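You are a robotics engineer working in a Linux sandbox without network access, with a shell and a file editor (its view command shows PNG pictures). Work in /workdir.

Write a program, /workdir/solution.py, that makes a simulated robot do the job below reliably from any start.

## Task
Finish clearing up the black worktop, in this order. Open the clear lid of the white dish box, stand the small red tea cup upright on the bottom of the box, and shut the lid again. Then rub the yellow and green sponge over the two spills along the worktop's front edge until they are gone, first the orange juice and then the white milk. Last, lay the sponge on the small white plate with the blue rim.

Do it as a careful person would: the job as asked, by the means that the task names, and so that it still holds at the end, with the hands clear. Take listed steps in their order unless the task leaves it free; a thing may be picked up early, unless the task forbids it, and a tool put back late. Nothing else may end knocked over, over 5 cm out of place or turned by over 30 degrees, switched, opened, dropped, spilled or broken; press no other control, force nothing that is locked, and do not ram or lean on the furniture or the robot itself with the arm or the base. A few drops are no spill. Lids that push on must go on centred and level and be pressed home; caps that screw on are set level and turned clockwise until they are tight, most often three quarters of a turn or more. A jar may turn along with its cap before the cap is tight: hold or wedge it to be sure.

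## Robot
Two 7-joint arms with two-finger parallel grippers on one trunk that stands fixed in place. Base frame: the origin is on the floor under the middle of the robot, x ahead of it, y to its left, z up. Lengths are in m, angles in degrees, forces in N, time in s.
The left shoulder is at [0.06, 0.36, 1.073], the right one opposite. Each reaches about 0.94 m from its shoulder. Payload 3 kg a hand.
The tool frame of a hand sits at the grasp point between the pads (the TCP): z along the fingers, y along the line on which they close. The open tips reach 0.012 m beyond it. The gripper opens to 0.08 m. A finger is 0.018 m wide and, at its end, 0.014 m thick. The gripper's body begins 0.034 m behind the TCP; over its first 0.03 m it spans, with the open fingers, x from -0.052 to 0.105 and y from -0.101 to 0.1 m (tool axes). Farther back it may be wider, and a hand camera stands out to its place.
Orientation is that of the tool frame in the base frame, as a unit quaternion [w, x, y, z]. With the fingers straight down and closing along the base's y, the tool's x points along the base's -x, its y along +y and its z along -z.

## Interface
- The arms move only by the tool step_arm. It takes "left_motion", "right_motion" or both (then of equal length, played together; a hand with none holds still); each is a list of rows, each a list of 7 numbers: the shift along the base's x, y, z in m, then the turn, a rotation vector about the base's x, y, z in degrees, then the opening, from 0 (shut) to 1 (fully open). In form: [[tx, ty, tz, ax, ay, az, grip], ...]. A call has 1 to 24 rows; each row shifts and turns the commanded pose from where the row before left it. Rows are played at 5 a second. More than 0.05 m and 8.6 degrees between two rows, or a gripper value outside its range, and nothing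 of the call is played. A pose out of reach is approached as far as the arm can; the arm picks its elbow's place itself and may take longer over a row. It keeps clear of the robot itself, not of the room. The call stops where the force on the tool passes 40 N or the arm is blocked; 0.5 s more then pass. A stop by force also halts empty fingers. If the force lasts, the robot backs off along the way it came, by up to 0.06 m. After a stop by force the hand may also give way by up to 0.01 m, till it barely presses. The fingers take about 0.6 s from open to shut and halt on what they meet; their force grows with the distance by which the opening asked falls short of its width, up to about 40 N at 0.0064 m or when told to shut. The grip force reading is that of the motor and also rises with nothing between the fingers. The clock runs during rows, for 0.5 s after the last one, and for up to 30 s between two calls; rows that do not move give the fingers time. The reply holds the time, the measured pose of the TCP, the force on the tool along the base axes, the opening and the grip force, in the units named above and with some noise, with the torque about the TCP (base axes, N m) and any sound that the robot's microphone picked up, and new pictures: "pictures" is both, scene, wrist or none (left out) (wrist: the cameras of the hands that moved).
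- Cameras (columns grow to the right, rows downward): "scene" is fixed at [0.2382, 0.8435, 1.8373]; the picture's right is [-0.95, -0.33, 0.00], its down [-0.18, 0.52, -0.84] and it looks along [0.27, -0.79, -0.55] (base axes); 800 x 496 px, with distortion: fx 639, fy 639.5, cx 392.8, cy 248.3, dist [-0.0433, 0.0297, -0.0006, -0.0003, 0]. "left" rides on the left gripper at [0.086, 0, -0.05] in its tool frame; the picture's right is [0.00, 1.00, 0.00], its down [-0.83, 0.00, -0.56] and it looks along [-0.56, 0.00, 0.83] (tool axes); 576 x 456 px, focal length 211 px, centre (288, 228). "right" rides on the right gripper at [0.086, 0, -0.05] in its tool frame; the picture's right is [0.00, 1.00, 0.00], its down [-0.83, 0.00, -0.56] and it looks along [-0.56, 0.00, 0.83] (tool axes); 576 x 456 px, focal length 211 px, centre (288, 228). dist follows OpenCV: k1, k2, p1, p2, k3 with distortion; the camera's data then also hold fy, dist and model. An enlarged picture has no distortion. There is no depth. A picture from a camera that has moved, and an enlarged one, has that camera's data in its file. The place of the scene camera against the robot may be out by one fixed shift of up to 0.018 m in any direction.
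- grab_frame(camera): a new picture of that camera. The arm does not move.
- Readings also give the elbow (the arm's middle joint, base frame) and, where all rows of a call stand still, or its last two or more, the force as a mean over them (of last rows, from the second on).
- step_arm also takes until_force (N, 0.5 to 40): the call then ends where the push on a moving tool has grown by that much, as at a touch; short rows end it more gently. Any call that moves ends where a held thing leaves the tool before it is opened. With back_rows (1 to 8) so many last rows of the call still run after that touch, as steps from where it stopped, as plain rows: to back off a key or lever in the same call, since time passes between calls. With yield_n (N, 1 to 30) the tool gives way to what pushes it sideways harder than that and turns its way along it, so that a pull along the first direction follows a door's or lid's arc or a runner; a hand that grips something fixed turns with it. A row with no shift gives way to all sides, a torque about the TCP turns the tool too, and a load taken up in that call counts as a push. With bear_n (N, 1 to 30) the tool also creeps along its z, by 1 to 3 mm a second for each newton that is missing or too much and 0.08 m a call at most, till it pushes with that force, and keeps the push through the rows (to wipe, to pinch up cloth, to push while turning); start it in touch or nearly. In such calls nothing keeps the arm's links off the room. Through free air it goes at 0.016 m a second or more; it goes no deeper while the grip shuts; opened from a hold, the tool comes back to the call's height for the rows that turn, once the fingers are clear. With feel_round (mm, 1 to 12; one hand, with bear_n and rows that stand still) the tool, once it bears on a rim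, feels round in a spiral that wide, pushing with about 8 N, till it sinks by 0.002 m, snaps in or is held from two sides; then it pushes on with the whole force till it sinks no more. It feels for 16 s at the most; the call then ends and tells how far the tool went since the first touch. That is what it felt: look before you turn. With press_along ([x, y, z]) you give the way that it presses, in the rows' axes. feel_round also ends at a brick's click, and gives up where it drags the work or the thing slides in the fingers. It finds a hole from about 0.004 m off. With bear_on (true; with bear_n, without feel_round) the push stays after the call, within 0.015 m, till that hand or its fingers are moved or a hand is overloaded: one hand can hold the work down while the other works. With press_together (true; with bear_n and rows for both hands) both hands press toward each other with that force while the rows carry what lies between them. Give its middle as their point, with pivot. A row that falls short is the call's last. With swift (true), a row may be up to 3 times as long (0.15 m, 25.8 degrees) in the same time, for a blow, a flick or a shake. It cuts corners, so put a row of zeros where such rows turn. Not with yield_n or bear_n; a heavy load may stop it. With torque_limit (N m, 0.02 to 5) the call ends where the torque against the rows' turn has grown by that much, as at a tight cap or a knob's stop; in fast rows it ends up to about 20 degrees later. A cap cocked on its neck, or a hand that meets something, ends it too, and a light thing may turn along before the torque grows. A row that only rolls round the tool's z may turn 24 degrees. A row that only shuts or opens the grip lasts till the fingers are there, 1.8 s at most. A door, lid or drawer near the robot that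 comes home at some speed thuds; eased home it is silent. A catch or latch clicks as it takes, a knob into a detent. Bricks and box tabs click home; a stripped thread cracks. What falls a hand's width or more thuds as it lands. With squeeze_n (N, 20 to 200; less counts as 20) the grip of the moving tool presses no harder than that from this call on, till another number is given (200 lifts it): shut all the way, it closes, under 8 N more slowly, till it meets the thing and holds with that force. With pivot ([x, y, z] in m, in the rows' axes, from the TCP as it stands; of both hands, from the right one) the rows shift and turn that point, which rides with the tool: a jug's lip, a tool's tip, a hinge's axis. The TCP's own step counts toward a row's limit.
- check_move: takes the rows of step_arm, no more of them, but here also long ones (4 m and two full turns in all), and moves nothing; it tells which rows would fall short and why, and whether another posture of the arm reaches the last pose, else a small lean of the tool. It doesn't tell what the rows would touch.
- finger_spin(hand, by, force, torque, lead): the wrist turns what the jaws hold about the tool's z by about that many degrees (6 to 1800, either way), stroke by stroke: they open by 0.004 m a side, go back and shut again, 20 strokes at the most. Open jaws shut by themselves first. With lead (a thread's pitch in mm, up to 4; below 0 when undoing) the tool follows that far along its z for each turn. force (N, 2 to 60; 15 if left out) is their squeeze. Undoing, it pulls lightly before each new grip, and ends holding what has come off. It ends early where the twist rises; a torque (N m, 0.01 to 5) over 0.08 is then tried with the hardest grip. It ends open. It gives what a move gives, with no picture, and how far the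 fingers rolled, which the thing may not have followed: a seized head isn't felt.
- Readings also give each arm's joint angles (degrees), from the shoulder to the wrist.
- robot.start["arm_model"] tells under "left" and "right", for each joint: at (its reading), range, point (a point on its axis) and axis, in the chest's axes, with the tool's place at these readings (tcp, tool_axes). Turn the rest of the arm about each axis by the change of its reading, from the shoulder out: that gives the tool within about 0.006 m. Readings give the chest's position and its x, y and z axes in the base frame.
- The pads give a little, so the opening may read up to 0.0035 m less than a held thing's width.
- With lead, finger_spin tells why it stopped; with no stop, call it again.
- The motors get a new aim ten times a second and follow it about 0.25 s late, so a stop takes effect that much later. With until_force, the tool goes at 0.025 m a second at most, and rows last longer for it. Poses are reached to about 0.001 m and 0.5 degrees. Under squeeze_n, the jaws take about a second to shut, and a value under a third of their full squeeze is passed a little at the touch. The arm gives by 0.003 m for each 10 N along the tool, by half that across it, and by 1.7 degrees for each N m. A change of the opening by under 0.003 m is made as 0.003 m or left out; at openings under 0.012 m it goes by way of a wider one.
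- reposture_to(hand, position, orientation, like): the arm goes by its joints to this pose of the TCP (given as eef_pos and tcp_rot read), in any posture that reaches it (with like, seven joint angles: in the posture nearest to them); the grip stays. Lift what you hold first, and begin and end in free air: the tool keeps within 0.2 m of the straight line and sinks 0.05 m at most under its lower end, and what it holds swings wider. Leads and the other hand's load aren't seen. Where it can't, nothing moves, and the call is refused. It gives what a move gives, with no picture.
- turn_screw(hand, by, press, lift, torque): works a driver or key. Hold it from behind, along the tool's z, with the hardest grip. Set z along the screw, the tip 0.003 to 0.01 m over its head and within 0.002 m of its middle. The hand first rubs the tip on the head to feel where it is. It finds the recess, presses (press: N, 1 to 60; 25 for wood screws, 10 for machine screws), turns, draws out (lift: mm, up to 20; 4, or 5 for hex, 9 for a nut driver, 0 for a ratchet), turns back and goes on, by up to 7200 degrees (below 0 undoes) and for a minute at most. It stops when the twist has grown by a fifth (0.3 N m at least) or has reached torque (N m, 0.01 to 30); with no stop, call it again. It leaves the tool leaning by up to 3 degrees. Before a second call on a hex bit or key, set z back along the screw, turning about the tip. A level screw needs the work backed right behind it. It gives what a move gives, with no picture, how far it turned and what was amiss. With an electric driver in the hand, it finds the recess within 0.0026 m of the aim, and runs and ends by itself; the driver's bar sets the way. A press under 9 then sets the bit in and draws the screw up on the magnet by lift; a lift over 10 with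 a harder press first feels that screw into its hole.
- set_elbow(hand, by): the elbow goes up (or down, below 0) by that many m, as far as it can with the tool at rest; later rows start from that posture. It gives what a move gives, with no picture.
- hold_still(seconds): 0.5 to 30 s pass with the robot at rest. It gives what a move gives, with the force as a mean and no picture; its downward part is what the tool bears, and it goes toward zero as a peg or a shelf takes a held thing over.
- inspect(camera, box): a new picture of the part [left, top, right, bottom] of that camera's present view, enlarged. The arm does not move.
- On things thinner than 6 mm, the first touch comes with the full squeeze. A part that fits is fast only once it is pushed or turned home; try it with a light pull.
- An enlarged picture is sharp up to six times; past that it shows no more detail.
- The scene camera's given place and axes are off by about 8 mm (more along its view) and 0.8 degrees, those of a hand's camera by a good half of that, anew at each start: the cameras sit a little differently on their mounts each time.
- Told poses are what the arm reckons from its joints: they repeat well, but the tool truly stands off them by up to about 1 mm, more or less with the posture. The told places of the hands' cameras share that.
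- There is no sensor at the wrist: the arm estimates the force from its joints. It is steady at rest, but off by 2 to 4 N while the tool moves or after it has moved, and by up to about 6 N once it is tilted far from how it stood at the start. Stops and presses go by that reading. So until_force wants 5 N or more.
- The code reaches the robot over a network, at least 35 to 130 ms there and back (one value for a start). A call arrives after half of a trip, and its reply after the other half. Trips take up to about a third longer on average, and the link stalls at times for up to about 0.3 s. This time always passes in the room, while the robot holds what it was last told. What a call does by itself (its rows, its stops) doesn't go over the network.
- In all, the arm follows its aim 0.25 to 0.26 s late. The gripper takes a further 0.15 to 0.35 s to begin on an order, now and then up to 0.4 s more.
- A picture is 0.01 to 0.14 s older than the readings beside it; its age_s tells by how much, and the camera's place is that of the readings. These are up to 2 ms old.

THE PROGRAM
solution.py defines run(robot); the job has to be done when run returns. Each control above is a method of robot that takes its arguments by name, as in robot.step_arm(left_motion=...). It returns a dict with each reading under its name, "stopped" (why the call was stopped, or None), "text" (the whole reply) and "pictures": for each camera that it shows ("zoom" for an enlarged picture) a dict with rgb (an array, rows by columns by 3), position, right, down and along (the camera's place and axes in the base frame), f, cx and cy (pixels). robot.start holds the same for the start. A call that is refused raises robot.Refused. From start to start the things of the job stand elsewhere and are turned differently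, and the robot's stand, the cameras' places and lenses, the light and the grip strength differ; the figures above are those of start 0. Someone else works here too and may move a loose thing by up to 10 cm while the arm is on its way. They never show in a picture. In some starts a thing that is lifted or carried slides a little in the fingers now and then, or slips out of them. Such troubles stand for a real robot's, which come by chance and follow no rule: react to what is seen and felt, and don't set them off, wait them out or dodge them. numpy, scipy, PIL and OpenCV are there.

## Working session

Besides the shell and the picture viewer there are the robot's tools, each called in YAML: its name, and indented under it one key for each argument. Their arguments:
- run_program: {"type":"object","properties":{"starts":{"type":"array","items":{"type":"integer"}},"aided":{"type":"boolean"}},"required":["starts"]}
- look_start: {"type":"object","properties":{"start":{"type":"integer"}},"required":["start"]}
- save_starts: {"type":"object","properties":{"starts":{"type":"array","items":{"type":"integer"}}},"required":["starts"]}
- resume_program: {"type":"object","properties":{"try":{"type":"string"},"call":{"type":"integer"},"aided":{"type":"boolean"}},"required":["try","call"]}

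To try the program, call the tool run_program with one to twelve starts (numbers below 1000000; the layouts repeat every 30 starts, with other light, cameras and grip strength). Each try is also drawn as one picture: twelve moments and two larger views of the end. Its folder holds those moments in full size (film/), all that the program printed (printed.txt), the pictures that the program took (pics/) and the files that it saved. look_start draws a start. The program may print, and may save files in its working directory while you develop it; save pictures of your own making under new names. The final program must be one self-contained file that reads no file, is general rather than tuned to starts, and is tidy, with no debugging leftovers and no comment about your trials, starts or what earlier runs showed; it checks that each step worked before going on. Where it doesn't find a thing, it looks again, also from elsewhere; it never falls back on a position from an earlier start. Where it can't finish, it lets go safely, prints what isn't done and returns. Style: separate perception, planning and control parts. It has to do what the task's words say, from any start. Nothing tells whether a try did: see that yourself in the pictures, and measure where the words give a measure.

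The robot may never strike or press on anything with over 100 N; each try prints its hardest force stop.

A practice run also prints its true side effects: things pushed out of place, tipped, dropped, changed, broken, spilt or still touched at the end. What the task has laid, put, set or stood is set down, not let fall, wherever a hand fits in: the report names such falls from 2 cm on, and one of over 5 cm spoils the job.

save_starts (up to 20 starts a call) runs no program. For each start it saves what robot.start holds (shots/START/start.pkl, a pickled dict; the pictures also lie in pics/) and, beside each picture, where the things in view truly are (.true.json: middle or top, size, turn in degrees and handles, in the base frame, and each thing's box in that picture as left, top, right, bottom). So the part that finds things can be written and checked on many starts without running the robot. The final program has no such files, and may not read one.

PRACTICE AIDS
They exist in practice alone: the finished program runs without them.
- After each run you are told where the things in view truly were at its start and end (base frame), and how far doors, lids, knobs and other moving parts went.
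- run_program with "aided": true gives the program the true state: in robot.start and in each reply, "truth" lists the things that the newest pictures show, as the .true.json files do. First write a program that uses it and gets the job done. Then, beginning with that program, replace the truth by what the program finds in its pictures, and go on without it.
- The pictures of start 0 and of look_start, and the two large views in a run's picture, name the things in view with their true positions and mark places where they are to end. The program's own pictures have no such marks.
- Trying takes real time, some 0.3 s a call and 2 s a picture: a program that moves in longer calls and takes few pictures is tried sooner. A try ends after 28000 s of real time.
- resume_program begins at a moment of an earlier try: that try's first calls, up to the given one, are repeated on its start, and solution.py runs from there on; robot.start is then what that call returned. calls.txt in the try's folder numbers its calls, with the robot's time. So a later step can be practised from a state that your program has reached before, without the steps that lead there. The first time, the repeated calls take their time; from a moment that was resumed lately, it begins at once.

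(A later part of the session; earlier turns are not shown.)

```bash
cd /workdir && cat src/12_finders.py
```

```text
# ======================================================================================
# Perception: finding the things
# ======================================================================================

BASE = Frame(0.0, 0.0)
ROOM_EDGES = np.concatenate([edge((0, 0.04, TOP), (0, 0.75, TOP), -X, 20),
                             edge((-0.25, -0.004, TOP - 0.03), (-0.03, -0.004, TOP - 0.03), Y, 10)])
BOARD_EDGE = edge((0.2, 0.615, TOP + 0.01), (0.5, 0.615, TOP + 0.01), Y, 14)


def circle(radius, z, count=32):
    """Edge samples round a level disc that is brighter than the ground."""
    out = np.array([turn(Z, angle)[:, 0] for angle in np.arange(count) * 360 / count])
    return np.stack([radius * out + z * Z, np.cross(Z, out), -out], 1)


def outline(view, points, count):
    """Edge samples, evenly spread, round a bright convex body as a camera sees it."""
    pixels = view.project(points).astype(np.float32)
    ring = cv2.convexHull(pixels, returnPoints=False)[:, 0]
    ring = np.append(ring, ring[0])
    way = np.append(0, np.linalg.norm(np.diff(pixels[ring], axis=0), axis=1).cumsum())
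    side, part = np.divmod(np.interp((np.arange(count) + 0.5) * way[-1] / count, way, np.arange(len(ring))), 1)
    start, end = points[ring[side.astype(int)]], points[ring[side.astype(int) + 1]]
    places = start + part[:, None] * (end - start)
    return np.stack([places, unit(end - start), unit(points.mean(0) - places)], 1)


def rounded_block(middle, half, radius):
    """Points on a block with rounded edges."""
    directions = unit(corners_of(*[(1e-3, 0.4, 1)] * 3))
    return np.concatenate([middle + sign * (half - radius + radius * directions) for sign in corners_of(*[(-1, 1)] * 3)])


def search(views, edges, frame, xs, ys, yaws, reach, score=lambda c: c.clip(-0.3, 0.3)):
    """Try an outline all over a grid in a frame. Gives the place where it stands out most, and how much."""
    shifts = frame.to_base(corners_of(xs, ys, [0.0]))
    scores = np.zeros((len(yaws), len(shifts)))
    for (i, yaw), view in itertools.product(enumerate(yaws), views):
        points, _, way = np.moveaxis(edges @ turn(Z, frame.yaw + yaw).T, 1, 0)
        bright, dark = (view.brightness(shifts[:, None] + points + side * reach * way) for side in (1, -1))
        scores[i] += score(np.nan_to_num((bright - dark) / (bright + dark + 30))).mean(1) / len(views)
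    i, j = np.unravel_index(scores.argmax(), scores.shape)
    return Frame(*shifts[j, :2], frame.yaw + yaws[i]), scores[i, j]


def fit_frame(views, edges, guess, spread, reaches=(6, 3, 2)):
    """Fit the place of a rigid outline; edges(view) gives its samples in its own frame."""
    samples = {view: edges(view) for view in views}
    values, share = fit_edges(views, lambda v, view: placed(samples[view], turn(Z, v[2]), v * [1, 1, 0]),
                              [guess.x, guess.y, guess.yaw], np.array(spread), reaches)
    return Frame(*map(float, values)), share


def find_room(views):
    """The room frame, from the dark worktop's front edge and its inner corner."""
    room, _ = search(views, ROOM_EDGES, BASE, np.arange(0.1, 1.0, 0.025), np.arange(-1.0, 0.5, 0.025),
                     np.arange(-70, 71, 3.5), 0.025)
    room, share = fit_frame(views, lambda _: ROOM_EDGES, room, (0.03, 0.03, 3), (10, 5, 2))
    return refine_room(views, room) if share > 0.4 else None


def refine_room(views, room):
    return fit_frame(views, lambda _: np.concatenate([ROOM_EDGES, BOARD_EDGE]), room, (0.003, 0.003, 0.2), (4, 2))[0]


def box_edges(eye=None):
    """Edges of the box's foot and rim; for an eye in the box's frame, only those that stand against the ground."""
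    edges = []
    for axis, sign in itertools.product((0, 1), (-1, 1)):
        out, along = sign * np.eye(3)[axis], np.eye(3)[1 - axis]
        foot, rim = BOX_FOOT[axis] * out + TOP * Z, RIM_HALF[axis] * out + RIM_Z * Z
        past_rim = None if eye is None else (eye - foot) @ out - (rim - foot) @ out * (eye[2] - TOP) / (RIM_Z - RIM_BAR - TOP)
        if eye is None or past_rim > 0.03:
            reach = (BOX_FOOT[1 - axis] - 0.035) * along
            edges.append(edge(foot - reach, foot + reach, -out, 16))
        if eye is None or past_rim < -0.03:
            reach = (RIM_HALF[1 - axis] - 0.015) * along
            edges.append(edge(rim - reach, rim + reach, -out, 16))
    return np.concatenate(edges)


def refine_box(views, box, reaches=(6, 3, 2)):
    """The box's place, fitted anew from where it was; None if it is not there."""
    fitted, share = fit_frame(views, lambda view: box_edges(box.to_local(view.place)), box, (0.01, 0.01, 1), reaches)
    return fitted if share > 0.4 else None


TAB_POINTS = rounded_block(TAB_MIDDLE, TAB_HALF, 0.003)


def tab_score(views, box, angle):
    """How well the white tab stands out, on its sides and its ends, with the lid at an angle (-1 to 1)."""
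    scores = []
    for view in views:
        edges = outline(view, box.to_base(on_lid(TAB_POINTS, angle)), 60)
        marks, sides = (contrast(view, edges, 2.5) / 0.08).clip(-1, 1), np.abs(edges[:, 1] @ box.axes[:, 1]) > 0.7
        scores.append(min(marks[sides].mean(), marks[~sides].mean()) if 0 < sides.mean() < 1 else 0.0)
    return np.mean(scores)


def find_lid(views, box, angles=np.arange(0.0, 83.0)):
    """The angle of the lid, from its tab; None if the tab is not seen."""
    scores = np.array([tab_score(views, box, angle) for angle in angles])
    if scores.max() < 0.3:
        return None
    angle = np.median(angles[(scores > scores.max() - 0.05) & (np.abs(angles - angles[scores.argmax()]) < 6)])
    samples = {view: outline(view, box.to_base(on_lid(TAB_POINTS, angle)), 40) for view in views}
    hinge = box.to_base(HINGE)

    def model(values, view):
        swing = turn(box.axes[:, 1], values[0] - angle)
        return placed(samples[view], swing, hinge - swing @ hinge)

    return max(float(fit_edges(views, model, [angle], np.array([2.0]), (3, 2))[0][0]), 0.0)


def find_box(views, room):
    """The box, with the side on which the lid has its tab."""
    box, _ = search(views, box_edges()[::2], room, np.arange(0.1, 0.5, 0.02), np.arange(-0.1, 0.9, 0.02),
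                    np.arange(-90, 90, 5), 0.012, lambda c: c.clip(0, 0.3))
    box = refine_box(views, box, (8, 4, 2))
    return box and max((box, box.moved((0, 0), 180)),
                       key=lambda box: max(tab_score(views, box, angle) for angle in np.arange(0, 83, 2)))


def find_bowl(view, box):
    """The bowl in the box: white on white, so either side of its rim may be the brighter."""
    return search([view], circle(BOWL_RADIUS, BOWL_TOP, 48), box, np.arange(-0.055, 0.056, 0.003),
                  np.arange(-0.125, 0.126, 0.003), [0], 0.004, lambda c: np.abs(c).clip(0, 0.05))[0]


def find_plate(views, room):
    rim = circle(PLATE_RADIUS, PLATE_TOP)
    plate, _ = search(views, rim, room, np.arange(0.03, 0.55, 0.008), np.arange(-0.1, 0.85, 0.008), [0], 0.007)
    plate, share = fit_frame(views, lambda _: rim, plate, (0.01, 0.01, 1e-3), (8, 4, 2))

    def blueness(radius):
        points = plate.to_base(circle(radius, PLATE_TOP - 0.002)[:, 0])
        return np.mean([sample(view.rgb[..., 2] - view.rgb[..., 0], view.project(points)) for view in views])

    return plate if share > 0.35 and blueness(PLATE_RADIUS - 0.009) > blueness(PLATE_RADIUS - 0.03) + 1 else None


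COLOURS = {"red": (2, 12, 0.45), "orange": (26, 8, 0.35), "yellow": (50, 9, 0.4), "green": (125, 35, 0.2)}
DIRECTIONS = circle(1, 0, 36)[:, 0, :2]


def coloured(rgb, name):
    """How strongly each pixel has a colour, which is given by its hue, its spread and its least saturation."""
    hue, saturation, value = np.moveaxis(cv2.cvtColor(cv2.GaussianBlur(rgb, (0, 0), 0.7), cv2.COLOR_RGB2HSV), 2, 0)
    middle, spread, least = COLOURS[name]
    return saturation * value * ((np.abs(wrap(hue - middle)) < spread) & (saturation > least) & (saturation * value > 8))


def main_patch(mask, weights=None):
    """The largest connected part of a mask, or the one with most weight."""
    labels, _ = ndimage.label(mask)
    sizes = np.bincount(labels[mask], None if weights is None else weights[mask], minlength=2)
    return labels == 1 + sizes[1:].argmax()


def patches(view, *names):
    """Masks of the patches that hold the first colour and may hold the others, without their faint reflections."""
    strengths = [coloured(view.rgb, name) * view.clear for name in names]
    labels, _ = ndimage.label(ndimage.binary_closing(sum(strengths) > 0, iterations=2))
    sizes = np.bincount(labels[strengths[0] > 0], minlength=1)
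    for label in 1 + np.flatnonzero(sizes[1:] > 20):
        parts = [strength * (labels == label) for strength in strengths]
        near = ndimage.distance_transform_edt(parts[0] == 0) < 1.5 * np.sqrt(sizes[label])
        firm = near & (sum(part > 0.35 * np.percentile(part[part > 0], 85) for part in parts if part.any()) > 0)
        yield main_patch(ndimage.binary_closing(firm, iterations=2) | firm, parts[0])


def silhouette_gaps(view, mask):
    """A function that tells, in each direction, by how many pixels a body's points stand out over a patch."""
    pixels = np.argwhere(mask & ~ndimage.binary_erosion(mask))[:, ::-1]
    reach = pixels @ DIRECTIONS.T
    uncut = view.shows(pixels[reach.argmax(0)] + 3 * DIRECTIONS)

    def gaps(points):
        over = (view.project(points) @ DIRECTIONS.T).max(0) - reach.max(0) + 0.4
        return np.where(uncut, over, over.clip(max=0)) / max(uncut.mean(), 0.1)

    return gaps


@dataclass
class Sighting:
    place: Frame
    stance: str
    error: float  # mean distance between the outline that is seen and the one that is expected


def fit_body(view, mask, stances, floor):
    """Where and how a thing stands, from its patch. stances: name -> (points on a floor at 0, headings to try)."""
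    gaps, middle, sightings = silhouette_gaps(view, mask), np.argwhere(mask).mean(0)[::-1], []
    for (stance, (body, yaws)) in stances.items():
        body = body + floor * Z
        guess = view.ground(middle, body[:, 2].mean())
        for yaw in yaws:
            fit = optimize.least_squares(lambda v: gaps(Frame(*v).to_base(body)), [*guess[:2], yaw], loss="soft_l1",
                                         x_scale=(0.001, 0.001, 1), max_nfev=20, diff_step=1e-5)
            scale = (guess - view.place) @ view.axes[:, 2] / view.focal
            sightings.append(Sighting(Frame(*map(float, fit.x)), stance, np.abs(fit.fun).mean() * scale))
    return min(sightings, key=lambda sighting: sighting.error)


CUP_POINTS = np.concatenate([circle(CUP_FOOT, 0)[:, 0], circle(CUP_RADIUS, CUP_HEIGHT)[:, 0]])
CUP_LYING = turn(Y, 90 - np.degrees(np.arctan2(CUP_RADIUS - CUP_FOOT, CUP_HEIGHT)))  # mouth toward x
CUP_STANCES = {
    "upright": (CUP_POINTS, [0]),
    "upside down": (CUP_POINTS * [1, 1, -1] + CUP_HEIGHT * Z, [0]),
    "lying": ((CUP_POINTS - CUP_FOOT * X) @ CUP_LYING.T - 0.03 * X, np.arange(0, 360, 60)),
}
SPONGE_STANCES = {"flat": (rounded_block((SPONGE_HALF[2] + 0.001) * Z, SPONGE_HALF + 0.0015, 0.003), np.arange(0, 180, 45))}


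def find_thing(view, world, colours, stances):
    """The best sighting of a coloured thing on the worktop or in the box; None if there is none."""
    sightings = []
    for mask in patches(view, *colours):
        middle = np.argwhere(mask).mean(0)[::-1]
        spot = view.ground(middle, TOP + 0.02)
        x, y, _ = world.room.to_local(spot)
        if -0.03 < x < WALL_X and -0.3 < y < 0.9:
            boxed = (np.abs(world.box.to_local(spot)[:2]) < BOX_FOOT).all()
            sightings.append(fit_body(view, mask, stances, BOX_FLOOR if boxed else TOP))
    return min((s for s in sightings if s.error < 0.008), key=lambda s: s.error, default=None)


def find_cup(view, world):
    return find_thing(view, world, ["red"], CUP_STANCES)


def find_sponge(view, world):
    return find_thing(view, world, ["green", "yellow"], SPONGE_STANCES)


SPILLS = ("orange juice", "white milk")
STRIP = np.stack(np.meshgrid(np.arange(0.008, 0.2, 0.002), np.arange(-0.1, 0.61, 0.002), [TOP], indexing="ij"), -1)[:, :, 0]


def wet_strip(view, world):
    """The worktop's front strip from above: where it is bare, and where each kind of spill wets it."""
    bodies = [world.box.to_base(np.concatenate([corners_of(*np.outer(half + 0.004, (-1, 1)), [z]) for half, z in
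                                                ((BOX_FOOT, TOP), (RIM_HALF, RIM_Z - RIM_BAR), (RIM_HALF, RIM_Z))]))]
    for thing, points in ((world.plate, np.concatenate([circle(PLATE_RADIUS + 0.003, z)[:, 0] for z in (0.015, 0.022)])),
                          (world.sponge, SPONGE_STANCES["flat"][0]), (world.cup, CUP_POINTS)):
        if thing:
            bodies.append(thing.to_base(points + TOP * Z))
    points = world.room.to_base(STRIP)
    pixels = view.project(points)
    bare = sample(((view.clear > 0) & ~view.cover(bodies, 2)).astype(np.float32), pixels) > 0.99
    front, _ = fit_frame([view], lambda _: ROOM_EDGES[:20], world.room, (0.005, 1e-4, 0.5), (10, 4))
    bare &= front.to_local(points)[..., 0] > 0.006
    rgb = np.stack([sample(view.rgb[..., c], pixels) for c in range(3)], -1)
    ground = np.median(rgb[bare]) if bare.any() else 0.0
    pale = (rgb.min(2) > 2 * ground + 25) & (rgb.min(2) > 0.75 * rgb.max(2))
    orange = coloured(rgb, "orange") > 0.4 * ground + 14
    return bare, dict(zip(SPILLS, (orange & bare, pale & bare)))


def find_spill(view, world, name):
    """Points on the worktop that a spill covers."""
    wet = ndimage.binary_opening(wet_strip(view, world)[1][name], iterations=2)
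    return world.room.to_base(STRIP[ndimage.binary_dilation(main_patch(wet))]) if wet.sum() > 50 else None


def find_rest(views, world, name):
    """What is left on and round a spill's place. A lamp's glare is not in the same place in two views; a spill is."""
    spill = world.room.to_local(world.spills[name])
    near = ((STRIP > spill.min(0) - 0.035) & (STRIP < spill.max(0) + 0.035)).all(2)
    strips = [wet_strip(view, world) for view in views]
    wet = near & np.any([wet[name] for _, wet in strips], 0)
    for bare, seen in strips:
        wet &= ndimage.binary_dilation(seen[name], iterations=2) | ~bare
    return world.room.to_base(STRIP[wet])
```

```bash
cd /workdir && cat src/20_planning.py
```

```text
# ======================================================================================
# Planning: the arm's kinematics, room to move, and the search for paths
# ======================================================================================

def _hand_spheres():
    """Spheres (x, y, z, radius) that cover the gripper's body, its camera and the wrist, in the tool frame."""
    spheres = [(x, y, -0.044, 0.008) for x in (-0.014, 0.014) for y in np.linspace(-0.095, 0.095, 9)]
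    spheres += [(0.0, y, z, r) for y in np.linspace(-0.081, 0.081, 6) for z, r in ((-0.060, 0.022), (-0.086, 0.024))]
    spheres += [(0.0, y, -0.128, 0.022) for y in (-0.084, -0.055, 0.055, 0.084)]
    spheres += [(-0.041, y, z, 0.013) for y in (-0.012, 0.012) for z in (-0.058, -0.075)]
    spheres += [(0.092, 0.0, -0.067, 0.022), (0.058, 0.0, -0.087, 0.009)]
    spheres += [(0.0, 0.0, z, 0.046) for z in (-0.135, -0.17, -0.21, -0.25)]
    return np.array(spheres)


HAND_SPHERES = _hand_spheres()
FINGER_SPHERES = np.array([(0.0, 0.007, 0.002, 0.009), (0.0, 0.014, -0.020, 0.011)])
NO_LOAD = np.zeros((0, 4))
HAND_MARGIN, ARM_MARGIN = 0.004, 0.010


def carried(spheres, tcp, tool):
    """Centres (poses, spheres, 3) and radii of spheres that ride on the tool."""
    return tcp[:, None] + spheres[:, :3] @ tool.transpose(0, 2, 1), spheres[:, 3]


class Chain:
    """Kinematics of one arm, for many postures at once (rows of seven joint angles)."""

    def __init__(self, model, chest):
        self.zero = np.array(model["at"], float)
        self.low, self.high = np.array(model["range"], float).T
        self.points = np.array(model["point"]) + chest
        self.axes = np.array([unit(np.array(a)) for a in model["axis"]])
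        self.tcp = np.array(model["tcp"]) + chest
        self.tool = Rotation.from_matrix(np.array(model["tool_axes"]).T).as_matrix()
        self.cross = np.array([np.cross(np.eye(3), a) for a in self.axes])
        self.shoulder = self.points[0]
        self.sense = np.sign(self.axes[0, 2])  # the left arm is the mirror image of the right one

    def forward(self, q):
        """Joint places, joint axes, TCP and tool axes."""
        angle = np.radians(np.atleast_2d(q) - self.zero)
        rot, shift = np.eye(3)[None], np.zeros((len(angle), 3))
        places, axes = np.empty((2, len(angle), 7, 3))
        for i, (point, k) in enumerate(zip(self.points, self.cross)):
            places[:, i], axes[:, i] = rot @ point + shift, rot @ self.axes[i]
            a = angle[:, i, None, None]
            rot = rot @ (np.eye(3) + np.sin(a) * k + (1 - np.cos(a)) * (k @ k))
            shift = places[:, i] - rot @ point
        return places, axes, rot @ self.tcp + shift, rot @ self.tool

    def pose(self, q):
        _, _, tcp, tool = self.forward(q)
        return tcp[0], tool[0]

    def approach(self, q, place, axes, steps, damping=1e-5):
        """Least joint motion toward a pose, as the arm itself moves. Gives the postures and what is left over."""
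        q = np.array(q, float)
        for step in range(steps + 1):
            joints, hinges, tcp, tool = self.forward(q)
            twist = Rotation.from_matrix(axes @ tool.transpose(0, 2, 1)).as_rotvec()
            error = np.concatenate([place - tcp, twist], 1)
            if step == steps:
                return q, np.linalg.norm(error * [1, 1, 1, 0.1, 0.1, 0.1], axis=1)
            jac = np.concatenate([np.cross(hinges, tcp[:, None] - joints), hinges], 2)
            gram = jac.transpose(0, 2, 1) @ jac + damping * np.eye(6)
            move = np.degrees(jac @ np.linalg.solve(gram, error[..., None]))[..., 0]
            move /= np.maximum(1.0, np.abs(move).max(1, keepdims=True) / 35.0)
            q = np.clip(q + move, self.low, self.high)

    def seeds(self, place, axes):
        """Postures with the elbow at several places, from which to solve for poses: (poses, seeds, 7)."""
        facing = np.degrees(np.arctan2(*(place - self.shoulder)[:, 1::-1].T)) * self.sense
        swings = [(0, 0, 0), (35, -20, -35), (-35, -20, 35), (35, 25, -35), (-35, 25, 35), (70, -45, -75),
                  (-70, -45, 75), (70, 45, -75), (-70, 45, 75)]
        q = np.tile([0.0, 0.0, 0.0, 110.0, 0.0, 55.0, 0.0], (len(place), len(swings), 1))
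        q[..., :3] = swings
        q[..., 0] += facing[:, None]
        _, hinges, _, tool = self.forward(q.reshape(-1, 7))
        wanted = np.repeat(axes, len(swings), 0)
        sine = sum(np.einsum("ni,ni->n", np.cross(tool[..., k], wanted[..., k]), hinges[:, 6]) for k in (0, 1))
        cosine = sum(np.einsum("ni,ni->n", tool[..., k], wanted[..., k]) for k in (0, 1))
        middle = (self.low[6] + self.high[6]) / 2
        q[..., 6] = (wrap(np.degrees(np.arctan2(sine, cosine)) - middle) + middle).reshape(q.shape[:2])
        return np.clip(q, self.low + 5, self.high - 5)

    def strain(self, q):
        """0 for an easy posture, 1 or more where a joint is too near its end or the arm too straight."""
        room = np.minimum(q - self.low, self.high - q)
        easy = np.array([38.0, 22.0, 38.0, 12.0, 38.0, 18.0, 38.0])
        least = np.array([18.0, 6.0, 18.0, 4.0, 18.0, 4.0, 10.0])
        stretched = (52.0 - q[:, 3]) / 16.0
        return np.maximum(((easy - room) / (easy - least)).max(1), stretched).clip(0)

    def spheres(self, q):
        """Centres (postures, spheres, 3) and radii that cover the arm, from the wrist to the shoulder."""
        joints, hinges, tcp, tool = self.forward(q)
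        shoulder, upper, elbow, wrist = joints[:, 0], joints[:, 2], joints[:, 3], joints[:, 4]
        along = hinges[:, 4] * np.sign(np.einsum("ni,ni->n", hinges[:, 4], wrist - elbow))[:, None]
        side = hinges[:, 5] * self.sense
        arm = [(wrist + side * s, 0.057) for s in (0.0, 0.04, 0.07)]
        arm += [((wrist + tcp - 0.207 * tool[..., 2]) / 2, 0.05)]
        arm += [(wrist - along * a + side * s, r) for a, s, r in (
            (0.06, 0.09, 0.034), (0.10, 0.085, 0.032), (0.14, 0.075, 0.032), (0.18, 0.045, 0.05),
            (0.22, 0.0, 0.06), (0.27, 0.0, 0.06), (0.32, 0.0, 0.06))]
        arm += [(elbow + hinges[:, 3] * s, 0.06) for s in (-0.06, 0.0, 0.06)]
        arm += [(shoulder + (upper - shoulder) * t, 0.063) for t in (0.8, 0.6, 0.4)]
        return np.stack([c for c, _ in arm], 1), np.array([r for _, r in arm])

    def body(self, q):
        """The same for the hand and the arm together."""
        _, _, tcp, tool = self.forward(q)
        return tuple(np.concatenate(parts, axis) for parts, axis in
                     zip(zip(carried(HAND_SPHERES[18:], tcp, tool), self.spheres(q)), (1, 0)))


def slab(frame, middle, half, lean=np.eye(3)):
    """A block (middle, axes, half sizes) that is given in a frame."""
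    return frame.to_base(middle), frame.axes @ lean, np.asarray(half, float)


def sloping_walls(low_half, low_z, high_half, high_z, thickness):
    """The four walls of a tub or a dome as (middle, half sizes, lean)."""
    for axis, sign in itertools.product((0, 1), (-1, 1)):
        spread = high_half[axis] - low_half[axis]
        middle, half = (low_z + high_z) / 2 * Z, np.full(3, np.hypot(high_z - low_z, spread) / 2)
        middle[axis] = sign * ((low_half[axis] + high_half[axis]) / 2 - thickness / 2)
        half[axis], half[1 - axis] = thickness / 2, (low_half[1 - axis] + high_half[1 - axis]) / 2
        yield middle, half, turn((Y, -X)[axis], sign * np.degrees(np.arctan2(spread, high_z - low_z)))


def solids(world):
    """The kitchen as lists of blocks by name, and of upright drums (middle, radius, half height) by name."""
    blocks = {name: [slab(world.room, np.mean(span, 1), np.ptp(span, axis=1) / 2)] for name, span in FURNITURE.items()}
    box = world.box
    blocks["box"] = [slab(box, *wall) for wall in sloping_walls(BOX_FOOT, TOP, BOX_MOUTH, RIM_Z, 0.005)]
    blocks["rim"] = [slab(box, *wall) for wall in sloping_walls(RIM_HALF, RIM_Z - RIM_BAR, RIM_HALF, RIM_Z, 0.014)]
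    crown, crown_z = BOX_MOUTH - LID_TAPER, RIM_Z + LID_HEIGHT
    panes = list(sloping_walls(BOX_MOUTH, RIM_Z, crown, crown_z, 0.004))
    panes += [((crown_z - 0.002) * Z, (*crown, 0.002), np.eye(3)), (TAB_MIDDLE, TAB_HALF, np.eye(3))]
    blocks["lid"] = [slab(box, on_lid(middle, world.lid), half, turn(Y, world.lid) @ lean)
                     for middle, half, lean in panes]
    if world.sponge:
        blocks["sponge"] = [slab(world.sponge, (TOP + SPONGE_HALF[2]) * Z, SPONGE_HALF)]
    drums = {}
    for name, radius, top in (("cup", CUP_RADIUS, TOP + CUP_HEIGHT + 0.005), ("plate", PLATE_RADIUS, PLATE_TOP),
                              ("bowl", BOWL_RADIUS, BOWL_TOP)):
        thing = getattr(world, name)
        if thing:
            drums[name] = (at_height(thing.origin, (TOP + top) / 2), radius, (top - TOP) / 2)
    return blocks, drums


class Space:
    """Room to move: the kitchen, the other arm, and what the fingers hold and may touch."""

    def __init__(self, world, other_arm, opening=MAX_OPENING, touch=(), load=NO_LOAD):
        blocks, self.drums = solids(world)
        self.other_arm, self.touch = other_arm, touch
        finger = FINGER_SPHERES + [0, opening / 2, 0, 0]
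        self.tips = np.concatenate([finger, finger * [1, -1, 1, 1], load])
        names, parts = zip(*[(name, part) for name in blocks for part in blocks[name]])
        self.touchable = np.array([name in touch for name in names])
        self.axes = np.concatenate([axes for _, axes, _ in parts], 1).astype(np.float32)
        self.offset = np.concatenate([middle @ axes for middle, axes, _ in parts]).astype(np.float32)
        self.half = np.concatenate([half for _, _, half in parts]).astype(np.float32)

    def distance(self, points, touching=False):
        """Distance from points (..., 3) to the nearest thing."""
        flat = points.reshape(-1, 3).astype(np.float32)
        out = np.abs(flat @ self.axes - self.offset) - self.half
        x, y, z = out[:, 0::3], out[:, 1::3], out[:, 2::3]
        gap = np.sqrt(x.clip(0) ** 2 + y.clip(0) ** 2 + z.clip(0) ** 2) + np.maximum(np.maximum(x, y), z).clip(max=0)
        gap = (gap[:, ~self.touchable] if touching else gap).min(1)
        for name, (middle, radius, half) in self.drums.items():
            if not (touching and name in self.touch):
                side = np.hypot(flat[:, 0] - middle[0], flat[:, 1] - middle[1]) - radius
                over = np.abs(flat[:, 2] - middle[2]) - half
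                gap = np.minimum(gap, np.hypot(side.clip(0), over.clip(0)) + np.maximum(side, over).clip(max=0))
        return gap.reshape(points.shape[:-1])

    def in_sight(self, eye, target, width=0.02):
        line = target + np.linspace(0.06, np.linalg.norm(eye - target), 20)[:, None] * unit(eye - target)
        return self.distance(line).min() > width

    def hand_room(self, tcp, tool):
        """For each tool pose, the room that the hand has beyond its safety margin; below 0 it is too tight."""
        (body, body_radii), (tips, tip_radii) = carried(HAND_SPHERES, tcp, tool), carried(self.tips, tcp, tool)
        return np.minimum((self.distance(body) - body_radii).min(1) - HAND_MARGIN,
                          (self.distance(tips, touching=True) - tip_radii).min(1) - HAND_MARGIN / 2)

    def arm_room(self, chain, q):
        """The same for the arm at each posture, against the kitchen and the robot itself."""
        def gap(a, a_radii, b, b_radii):
            squares = (a ** 2).sum(2)[..., None] + (b ** 2).sum(-1)[..., None, :] - 2 * a @ np.swapaxes(b, -1, -2)
            return (np.sqrt(squares.clip(0)) - a_radii[:, None] - b_radii).min((1, 2))

        centres, radii = chain.body(q)
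        first = len(HAND_SPHERES) - 18
        arm, near, gripper = slice(first, None), slice(0, first + 4), slice(0, first - 4)
        forearm, upper_arm = slice(first + 4, first + 11), slice(-3, None)
        column = chain.shoulder + np.array([0.03, -0.05, -0.13, -0.21, -0.29])[:, None] * Z
        return np.min([(self.distance(centres[:, arm]) - radii[arm]).min(1) - ARM_MARGIN,
                       gap(centres, radii, *self.other_arm) - 0.035,
                       gap(centres[:, near], radii[near], column, np.array([0.115, 0.1, 0.075, 0.075, 0.1])),
                       gap(centres[:, near], radii[near], centres[:, upper_arm], radii[upper_arm]),
                       gap(centres[:, gripper], radii[gripper], centres[:, forearm], radii[forearm])], 0)

    def clearance(self, chain, q):
        return np.minimum(self.hand_room(*chain.forward(q)[2:]), self.arm_room(chain, q))


@dataclass
class Option:
    """One way to do a step: tool poses (place, axes) to pass through, and how little it is liked."""
    poses: list
    cost: float = 0.0
    note: object = None
    posture: np.ndarray = None    # where the arm is to start it from
    final: np.ndarray = None      # and where it ends up
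    clearance: float = 0.0


def best_options(chain, options, spaces, now, reposture=True, least=0.0, count=4):
    """The best options that the arm can follow, best first.

    spaces[i] is the room on the way to pose i. With `reposture` the arm may take any posture for the first
    pose, else it goes there straight from the posture `now`.
    """
    if not options:
        return []
    places = np.array([[place for place, _ in o.poses] for o in options])
    axes = np.array([[tool for _, tool in o.poses] for o in options])
    roomy = np.min([space.hand_room(places[:, i], axes[:, i]) for i, space in enumerate(spaces)], 0) >= least
    if not roomy.any():
        return []
    options, places, axes = list(itertools.compress(options, roomy)), places[roomy], axes[roomy]
    if reposture:
        seeds = np.concatenate([chain.seeds(places[:, 0], axes[:, 0]), np.tile(now, (len(options), 1, 1))], 1)
        which = np.repeat(np.arange(len(options)), seeds.shape[1])
        q, error = chain.approach(seeds.reshape(-1, 7), places[which, 0], axes[which, 0], 14, damping=1e-3)
        ok = (error < 0.002) & (chain.strain(q) < 1)
        q, which = q[ok], which[ok]
        _, distinct = np.unique(np.c_[which, np.round(q[:, [0, 2, 4]] / 14)], axis=0, return_index=True)
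        q, which = q[distinct], which[distinct]
        places, axes = (np.concatenate([a[:, :1], a], 1) for a in (places, axes))
    else:
        which, q = np.arange(len(options)), np.tile(now, (len(options), 1))
        places, axes = (np.concatenate([np.repeat(a[None, None], len(options), 0), b], 1)
                        for a, b in zip(chain.pose(now), (places, axes)))
    first, room, strain = q.copy(), np.full(len(q), np.inf), np.zeros(len(q))
    for leg, space in enumerate(spaces):
        shift = places[:, leg + 1] - places[:, leg]
        twist = Rotation.from_matrix(axes[:, leg + 1] @ axes[:, leg].transpose(0, 2, 1)).as_rotvec()
        steps = int(np.ceil(max(np.linalg.norm(shift, axis=1).max() / 0.03,
                                np.linalg.norm(twist, axis=1).max() / 0.2, 0.5)))
        for t in np.arange(1, steps + 1) / steps:
            if not len(q):
                return []
            place, tool = places[:, leg] + shift * t, Rotation.from_rotvec(twist * t).as_matrix() @ axes[:, leg]
            after, error = chain.approach(q, place[which], tool[which], 2)
            strain = np.maximum(strain, np.maximum(chain.strain(after), (np.abs(after - q).max(1) - 15) / 15))
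            ok = (error < 0.003) & (strain < 1)
            if ok.any():
                left, index = np.unique(which[ok], return_inverse=True)
                room[ok] = np.min([room[ok], space.hand_room(place[left], tool[left])[index],
                                   space.arm_room(chain, after[ok])], 0)
            ok &= room >= least
            q, which, first, room, strain = after[ok], which[ok], first[ok], room[ok], strain[ok]
    cost = (np.array([o.cost for o in options])[which] + tightness(room) + 2 * strain ** 2
            + np.abs(first - now).sum(1) / 400 + (np.abs(first[:, [0, 2, 4]]).max(1) / 130) ** 2 / 2)
    return [replace(options[which[i]], posture=first[i], final=q[i], clearance=float(room[i]), cost=float(cost[i]))
            for i in np.argsort(cost)[:count]]


def joint_route(chain, space, start, goal, rng):
    """Postures that lead from one posture to another on straight lines in joint space, or None."""
    ends = space.clearance(chain, np.array([start, goal]))

    def room(a, b):
        """How far each of the lines a -> b stays above the room it needs; less is needed near the two ends."""
        a, b = np.broadcast_arrays(np.atleast_2d(a), np.atleast_2d(b))
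        t = np.linspace(0, 1, int(np.abs(b - a).max() / 4) + 2)[:, None, None]
        q = (a + (b - a) * t).reshape(-1, 7)
        need = np.min([np.full(len(q), 0.02)] + [end - 0.001 + np.abs(q - posture).max(1) * 0.0008
                                                 for end, posture in zip(ends, (start, goal))], 0)
        return (space.clearance(chain, q) - need).reshape(len(t), -1).min(0)

    if room(start, goal)[0] >= 0:
        return [goal]
    trees = [[[start]], [[goal]]]
    for spread in (12, 20, 30, 30, 40, 40, 50, 50):
        vias = start + (goal - start) * rng.uniform(0, 1, (150, 1)) + rng.normal(0, spread, (150, 7))
        vias = vias[chain.strain(vias) < 1]
        vias = vias[space.clearance(chain, vias) > 0.03][:30] if len(vias) else vias
        if not len(vias):
            continue
        reached = []
        for tree in trees:
            routes = [min(tree, key=lambda r: np.abs(r[-1] - via).sum() + 40 * len(r)) for via in vias]
            free = room(np.array([r[-1] for r in routes]), vias) >= 0
            reached.append([r + [via] if ok else None for r, via, ok in zip(routes, vias, free)])
            tree += [r for r in reached[-1] if r]
        whole = [a[1:] + b[-2::-1] for a, b in zip(*reached) if a and b]
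        if whole:
            return min(whole, key=lambda r: np.abs(np.diff([start] + r, axis=0)).max(1).sum())
    return None


def tightness(room):
    return 3 * (1 - room.clip(max=0.02) / 0.02) ** 2
```

```bash
cd /workdir && cat src/25_motions.py src/30_control.py
```

```text
# ======================================================================================
# Planning: the tool paths of the single steps
# ======================================================================================

RESTS = np.array([[-45.0, -50.0, 0.0, 135.0, 0.0, 90.0, -45.0], [10.0, -65.0, 0.0, 140.0, 0.0, 100.0, 10.0]])
LID_OPEN, LID_WIDE, LID_SHUT = 76.0, 68.0, 3.0  # the aim; and from where on it counts as open, and as shut
DRYING_TIME = 15.0                 # for the thin film that the sponge leaves
CUP_GRIP = 0.031                   # height of the TCP over the foot of the cup
SPONGE_GRIP = 0.021                # and over the underside of the sponge
SPONGE_SQUEEZED, DRAG_OPENING = 0.036, 0.024
CARRY_Z, SKIM_Z = RIM_Z + 0.06, TOP + 0.10
SPONGE_WIPES = np.array([0.038, 0.023])  # half sizes of the patch that the sponge is sure to wipe

# The two shut fingertips, as points in the tool frame; their front edges are rounded.
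FINGERTIPS = np.array([(sx * x, sy * 0.013, z) for sx in (-1, 1) for sy in (-1, 1) for x, z in
                       [(0.006, 0.0105), (0.008, 0.0095)] + [(0.0087, z) for z in np.arange(0.008, -0.03, -0.001)]])
TAB_EDGE = TAB_MIDDLE[0] - TAB_HALF[0]
SPONGE_OUTLINE = np.array([(x, y, 0.0) for x in np.linspace(-0.037, 0.037, 7) for y in (-0.022, 0.0, 0.022)
                           if y or abs(x) > 0.03])


def raised(pose, by):
    return pose[0] + by * Z, pose[1]


def withdrawn(pose, by):
    """The pose drawn back along the fingers."""
    return pose[0] - by * pose[1][:, 2], pose[1]


def camera_pose(eye, yaw, tilt):
    """Tool pose that puts the hand's camera at `eye`, looking `tilt` degrees up from straight down toward `yaw`."""
    axes = hand_axes(yaw, tilt - CAMERA_LEAN)
    return eye - axes @ CAMERA_PLACE, axes


def look_options(target, yaw, distance, space, beyond=8.0, avoid=()):
    """Poses from which the camera sees a place, a little above the middle of its picture."""
    options = []
    for scale, tilt, swing in itertools.product((0.8, 1.0, 1.25, 1.6), (4, 16, 28, 42), np.arange(-75, 76, 25)):
        eye = target - distance * scale * hand_axes(yaw + swing, tilt)[:, 2]
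        if space.in_sight(eye, target) and all(np.linalg.norm(eye - other) > distance / 2 for other in avoid):
            cost = 2 * abs(np.log(scale)) + abs(tilt - 16) / 30 + abs(swing) / 100
            options.append(Option([camera_pose(eye, yaw + swing, tilt + beyond)], cost))
    return options


def survey_options(box, facing, avoid=()):
    """Poses from which the camera sees the box, the whole swing of its lid and the worktop before it."""
    options = []
    for back, z, swing in itertools.product((0.39, 0.35, 0.44), (1.33, 1.28, 1.38), (0, -15, 15, -30, 30)):
        eye = at_height(box.origin - back * turn(Z, facing + swing)[:, 0], z)
        if all(np.linalg.norm(eye - other) > 0.08 for other in avoid):
            options.append(Option([camera_pose(eye, facing + swing, 50.0)],
                                  8 * abs(back - 0.39) + 8 * abs(z - 1.33) + abs(swing) / 30))
    return options


def tab_pose(box, angle, axes, side, depth, gap=0.0):
    """Tool pose in which the shut fingertips lie `depth` behind the tab's edge, under it (side -1) or on it (+1)."""
    tips = FINGERTIPS @ (turn(Y, -angle) @ box.axes.T @ axes).T
    x = TAB_EDGE + depth - tips[:, 0].max()
    engaged = tips[tips[:, 0] + x >= TAB_EDGE + min(0.001, depth - 0.006)]
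    z = TAB_MIDDLE[2] + side * (TAB_HALF[2] + gap) - side * (side * engaged[:, 2]).min()
    return box.to_base(on_lid([x, 0.0, z], angle)), axes


def lid_stages(start, end):
    """(lid angle, depth behind the tab's edge, gap to the tab) from coming up to the tab until leaving it."""
    shallow, deep = 0.008, 0.017
    stages = [(start, deep, 0.012)]
    if start < 7 < end:  # beside the rim there is room for the very tips only; they go deeper without load
        stages = [(start, shallow, 0.012), (start, shallow, 0), (8, shallow, 0), (8, shallow, 0.013), (8, deep, 0.011)]
        start = 8
    stages += [(angle, deep, 0) for angle in np.linspace(start, end, int(np.ceil(abs(end - start) / 6)) + 1)]
    return stages + [(end, deep, 0.012)]


def lid_poses(box, start, end, style):
    """Tool poses that swing the lid: clear of the tab, through the stages, and clear of it again."""
    shut, wide = np.array(style)
    poses = []
    for angle, depth, gap in lid_stages(start, end):
        yaw, pitch = shut + (wide - shut) * angle / 80
        poses.append(tab_pose(box, angle, hand_axes(box.yaw + yaw, pitch), 1 if end < start else -1, depth, gap))
    return [withdrawn(poses[0], 0.06)] + poses + [withdrawn(poses[-1], 0.06)]


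def lid_options(box, start, end):
    """Ways to swing the lid; a style is the hand's (yaw, pitch) with the lid shut and with it wide open."""
    styles = itertools.product(itertools.product((-16, -8, 0, 8, 16), (42, 50, 60, 70)),
                               itertools.product((-25, 0, 25), (56, 64, 74)))
    return [Option(lid_poses(box, start, end, (shut, wide)),
                   abs(shut[0]) / 40 + abs(wide[0]) / 60 + max(0, 55 - shut[1]) / 25, (shut, wide))
            for shut, wide in styles]


def held_spheres(points, radius, pitch):
    """Spheres in the tool frame for a held thing, from its points about the TCP as it stood when it was taken."""
    return np.c_[np.asarray(points) @ hand_axes(0, pitch), np.full(len(points), radius)]


def cup_load(pitch):
    ring = [(0.018 * np.cos(a), 0.018 * np.sin(a), 0.003) for a in np.arange(8) * np.pi / 4]
    return np.concatenate([held_spheres(ring, 0.012, pitch), held_spheres([-0.015 * Z], CUP_FOOT, pitch)])


def sponge_load(pitch):
    return held_spheres(SPONGE_OUTLINE - (SPONGE_GRIP - 0.008) * Z, 0.008, pitch)


def sponge_shape(pitch):
    """Corners, in the tool frame, of a block that encloses the held sponge."""
    return corners_of((-0.05, 0.05), (-0.035, 0.035), np.array([-0.003, 0.034]) - SPONGE_GRIP) @ hand_axes(0, pitch)


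def shifted(poses, shift):
    return [(place + shift, axes) for place, axes in poses]


def pick_poses(grip):
    """Over a thing, round it, and lifted again."""
    over = withdrawn(raised(grip, 0.04), 0.04)
    return [over, raised(grip, 0.03), grip, raised(grip, 0.03), over]


def cup_pick_options(cup, facing):
    return [Option(pick_poses((at_height(cup.origin, TOP + CUP_GRIP), hand_axes(facing + yaw, pitch))),
                   pitch / 30, (yaw, pitch))
            for yaw, pitch in itertools.product(np.arange(-60, 61, 15), (8, 15, 22, 30))]


def cup_place_options(box, bowl, pitch):
    """Poses over a free spot of the box's bottom, down on it, and up again."""
    options = []
    for x, y in itertools.product(np.arange(-0.04, 0.07, 0.02), np.arange(-0.12, 0.13, 0.02)):
        spot = box.to_base([x, y, BOX_FLOOR + CUP_GRIP])
        if not bowl or bowl.distance(Frame(*spot[:2])) > BOWL_RADIUS + CUP_RADIUS + 0.03:
            for yaw in np.arange(-90, 91, 15):
                down = spot, hand_axes(box.yaw + yaw, pitch)
                options.append(Option([(at_height(spot, CARRY_Z), down[1]), down], 2 * np.hypot(x, y), (x, y, yaw)))
    return options


def sponge_pick_options(sponge, pitches=(10, 14, 18)):
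    grip = at_height(sponge.origin, TOP + SPONGE_GRIP)
    return [Option(pick_poses((grip, hand_axes(sponge.yaw + flip, pitch))), abs(pitch - 14) / 15, (flip, pitch))
            for flip, pitch in itertools.product((0, 180), pitches)]


def sponge_room(space, sponges):
    """How far each of some places of the sponge is from the things round it."""
    outlines = np.array([sponge.to_base(SPONGE_OUTLINE + (TOP + 0.012) * Z) for sponge in sponges])
    return space.distance(outlines, touching=True).min(1) - 0.008


def slide_goals(sponge, room, space, wet):
    """Places to which the sponge can be slid in a straight line and where it can then be turned freely."""
    least = min(sponge_room(space, [sponge])[0] - 0.002, 0.004)
    goals = []
    for shift in itertools.product(np.arange(-0.26, 0.11, 0.02), np.arange(-0.12, 0.121, 0.008)):
        way = [sponge.moved(room.axes[:2, :2] @ shift * t) for t in (0.25, 0.5, 0.75, 1.0)]
        if room.to_local(way[-1].origin)[0] < 0.07 or sponge_room(space, way).min() < least:
            continue
        if len(wet) and min(np.linalg.norm(wet[:, :2] - at.origin[:2], axis=1).min() for at in way) < 0.06:
            continue
        turned = [way[-1].moved((0, 0), by) for by in np.arange(-90, 91, 15)]
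        free = sponge_room(space, turned) > 0.004
        goals += [turned[i] for i in range(len(turned)) if free[min(i, 6):max(i, 6) + 1].all()]
    return goals


def handy_goals(chain, sponge, goals, space, now):
    """Of the places to which the sponge may be slid, the few at which an arm takes it best, each with its cost."""
    by_heading = {}
    for goal in goals:
        for option in sponge_pick_options(goal, (14,)):
            cost = 3 * goal.distance(sponge) + abs(goal.yaw - sponge.yaw) / 120
            by_heading.setdefault((goal.yaw, option.note), []).append(replace(option, cost=cost, note=goal))
    promising = []
    for options in by_heading.values():
        tcp, tool = (np.array([o.poses[2][k] for o in options]) for k in (0, 1))
        stretch = np.linalg.norm(tcp - 0.21 * tool[..., 2] - chain.shoulder, axis=1)
        cost = [o.cost for o in options] + tightness(space.hand_room(tcp, tool)) + 15 * (stretch - 0.66).clip(0)
        promising += [options[i] for i in np.argsort(cost)[:6]]
    best = {}
    for option in best_options(chain, promising, [space] * 5, now, least=0.004, count=300):
        best.setdefault(option.note.yaw, (option.note, option.cost))
    handy = list(best.values())[:4]
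    for goal, cost in handy[:1]:  # and steps on the way there, in case one slide cannot do it all
        if goal.distance(sponge) > 0.05:
            handy += [(sponge.moved((goal.origin - sponge.origin) * part), cost + 4 - 2 * part) for part in (0.5, 1.0)]
    return handy


def slide_options(sponge, goal, facing):
    """Poses that press two fingertips on the sponge, slide it to a goal, turn it there and let it go."""
    def pressing(at, yaw, pitch, roll):
        axes = hand_axes(yaw, pitch, roll)
        tips = FINGERTIPS @ axes.T
        lowest = tips[tips[:, 2] < tips[:, 2].min() + 0.003].mean(0)
        return at_height(at.origin, TOP + 2 * SPONGE_HALF[2] - 0.004) - lowest, axes

    options, by = [], goal.yaw - sponge.yaw
    for yaw, pitch, roll in itertools.product(facing + np.arange(-90, 91, 15), (10, 20, 30, 40, 50), (0, 180)):
        first, last = pressing(sponge, yaw, pitch, roll), pressing(goal, yaw + by, pitch, roll)
        options.append(Option([withdrawn(raised(first, 0.04), 0.04), raised(first, 0.02), first,
                               pressing(goal, yaw, pitch, roll), last, raised(last, 0.06)], pitch / 40, goal))
    return options


def wipe_options(spill, room, space, pitch):
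    """Strokes along the worktop's edge that cover a spill. Each begins on the plate's side and leads away from it."""
    local = room.to_local(spill)[:, :2]
    low, high = local.min(0), local.max(0)
    ys = np.arange(low[1] - 0.012, high[1] + 0.012, 0.002)
    options = []
    for yaw, inset in itertools.product((0, -15, 15, -30, 30, -45, 45), (0.024, 0.034)):
        axes = hand_axes(room.yaw + yaw, pitch)
        first, last = max(low[0] + inset, 0.03), max(high[0] - inset, 0.03)
        strokes, swept = [], []
        for x in np.linspace(first, last, 3) if last > first + 0.006 else [(first + last) / 2] * 3:
            for x in x - np.arange(0, 0.03, 0.004):
                places = room.to_base(np.c_[np.full(len(ys), x), ys, np.full(len(ys), TOP + SPONGE_GRIP)])
                runs, count = ndimage.label(space.hand_room(places, np.tile(axes, (len(ys), 1, 1))) > 0.001)
                if count:
                    swept.append(places[runs == 1 + np.bincount(runs)[1:].argmax()])
                    strokes.append(swept[-1][[-1, 0]])
                    break
        if len(strokes) < 3:
            continue
        offsets = (spill[:, None] - np.concatenate(swept)[::2]) @ turn(Z, room.yaw + yaw)[:, :2]
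        missed = 1 - (np.abs(offsets) < SPONGE_WIPES).all(2).any(1).mean()
        points = []
        for begin, end in strokes:
            corner = begin + unit(end - begin + 1e-9) * min(0.012, np.linalg.norm(end - begin))
            points += [corner, begin, end, begin, corner]
        poses = [(point, axes) for point in points[1:]]
        options.append(Option([raised(poses[0], 0.06)] + poses + [raised(poses[-1], 0.06)],
                              25 * missed + abs(yaw) / 40 + 40 * (inset - 0.024), (yaw, missed)))
    return options


def sponge_place_options(plate, facing, pitch):
    options = []
    for yaw in np.arange(-75, 76, 15):
        down = at_height(plate.origin, PLATE_FLOOR + SPONGE_GRIP), hand_axes(facing + yaw, pitch)
        options.append(Option([withdrawn(raised(down, 0.05), 0.03), raised(down, 0.03), down], abs(yaw) / 60, yaw))
    return options


def carry_routes(start, goal, room):
    """Lists of three poses that lead from a pose toward a goal: straight, or along the worktop's front strip."""
    height = max(min(start[0][2], goal[0][2]), SKIM_Z)
    lifted = at_height(start[0], max(start[0][2], SKIM_Z)), start[1]
    routes = [[start] * 3]
    for lane in (0.06, 0.03):
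        enter, leave = (room.to_base([lane, room.to_local(pose[0])[1], height]) for pose in (start, goal))
        routes.append([lifted, (enter, start[1]), (leave, goal[1])])
        routes.append([lifted, (enter, goal[1]), (leave, goal[1])])
        routes.append([lifted, (enter, start[1]), (at_height(enter, max(goal[0][2], height)), start[1])])
    return routes



def retreat_options(pose, room):
    """Short straight ways out of a tight place."""
    ways = [Z, -pose[1][:, 2], -room.axes[:, 0], Z - room.axes[:, 0], Z - pose[1][:, 2]]
    return [[(pose[0] + unit(way) * length, pose[1]) for length in (0.015, 0.03, 0.05, 0.07)] for way in ways]

# ======================================================================================
# Control
# ======================================================================================

MAX_ROWS = 24


class Arm:
    """One arm: its readings, its camera, and the moves that it makes."""

    def __init__(self, robot, name, readings):
        self.robot, self.name, self.readings = robot, name, readings
        self.chain = Chain(robot.start["arm_model"][name], np.array(robot.start["chest position"]))
        self.camera = Camera(robot.start["pictures"][name], self.width)
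        self.grip = self.width / MAX_OPENING
        self.aim = self.pose
        self.holds, self.grip_pitch = None, 0.0
        self.rest = self.joints
        self.rng = np.random.default_rng(0)

    def _read(self, key):
        return np.array(self.readings[f"{self.name}_{key}"], float)

    @property
    def pose(self):
        return self._read("eef_pos"), Rotation.from_quat(np.roll(self._read("tcp_rot"), -1)).as_matrix()

    @property
    def joints(self):
        return self._read("joint angles")

    @property
    def force(self):
        return self._read("force")

    @property
    def width(self):
        return min(float(self._read("gripper_width")), MAX_OPENING)

    @property
    def squeeze(self):
        return float(self._read("gripper_force"))

    @property
    def load(self):
        return {"cup": cup_load, "sponge": sponge_load}[self.holds](self.grip_pitch) if self.holds else NO_LOAD

    def spheres(self, posture):
        centres, radii = self.chain.body(posture)
        return centres[0], radii

    def view(self):
        picture = self.robot.grab_frame(camera=self.name)["pictures"][self.name]
        return self.camera.view(picture, self.width, sponge_shape(self.grip_pitch) if self.holds == "sponge" else ())

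    def grips(self):
        """Whether there is something between the fingers."""
        return self.width > self.grip * MAX_OPENING + 0.0005 and self.squeeze > 3 and self.width > 0.02

    def wait(self, seconds):
        self._note(self.robot.hold_still(seconds=seconds))

    def _note(self, reply):
        self.readings.update(reply)
        if reply["stopped"]:
            self.aim = self.pose
        return reply["stopped"]

    def _play(self, rows, **options):
        for first in range(0, len(rows), MAX_ROWS):
            motion = {f"{self.name}_motion": rows[first:first + MAX_ROWS]}
            stopped = self._note(self.robot.step_arm(**motion, **options))
            if stopped:
                return stopped
        return None

    def move(self, poses, step=0.035, **options):
        """Go through tool poses on straight lines. Gives the reason why it stopped early, or None."""
        rows = []
        for place, axes in poses:
            shift, twist = place - self.aim[0], turn_between(self.aim[1], axes)
            count = int(np.ceil(max(np.linalg.norm(shift) / step, np.linalg.norm(twist) / min(8.0, 400 * step))))
            if count:
                rows += [[*map(float, shift / count), *map(float, twist / count), self.grip]] * count
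            self.aim = place, axes
        return self._play(rows, **options)

    def go(self, poses, step=0.035):
        """A move that has to arrive."""
        stopped = self.move(poses, step)
        if stopped or np.linalg.norm(self.pose[0] - poses[-1][0]) > 0.008:
            self.aim = self.pose
            raise Failure(f"the {self.name} hand did not arrive: {stopped or 'it fell short'}")

    def feel_way(self, pose):
        """A slow move that ends if the hand meets anything."""
        stopped = self.move([pose], 0.005, until_force=10)
        if stopped:
            raise Failure(f"the {self.name} hand met something: {stopped}")

    def touch_down(self, pose, spare=0.015):
        """Lower the hand to a pose, or a little past it, until it bears on something. Gives the height gained on it."""
        self.go([raised(pose, spare)], 0.02)
        self.move([raised(pose, -spare)], 0.004, until_force=5)
        return self.pose[0][2] - pose[0][2]

    def set_fingers(self, width, **options):
        self.grip = float(np.clip(width / MAX_OPENING, 0, 1))
        self._play([[0.0] * 6 + [self.grip]] * 2, **options)

    def take_posture(self, goal, space):
        """Go by the joints to a posture, round whatever is in the way."""
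        for _ in range(3):
            route = joint_route(self.chain, space, self.joints, goal, self.rng)
            if route is None:
                continue
            try:
                for via in route:
                    start = self.joints
                    count = int(np.ceil(np.abs(via - start).max() / 50 + 1e-6))
                    for t in np.arange(1, count + 1) / count:
                        self._reposture(start + (via - start) * t)
                return
            except self.robot.Refused:
                continue
        raise Failure(f"the {self.name} arm found no free way")

    def _reposture(self, posture):
        place, axes = self.chain.pose(posture)
        stopped = self._note(self.robot.reposture_to(
            hand=self.name, position=place.tolist(), like=posture.tolist(),
            orientation=np.roll(Rotation.from_matrix(axes).as_quat(), 1).tolist()))
        self.aim = place, axes
        if stopped:
            self.aim = self.pose
            raise Failure(f"the {self.name} arm was stopped: {stopped}")
```

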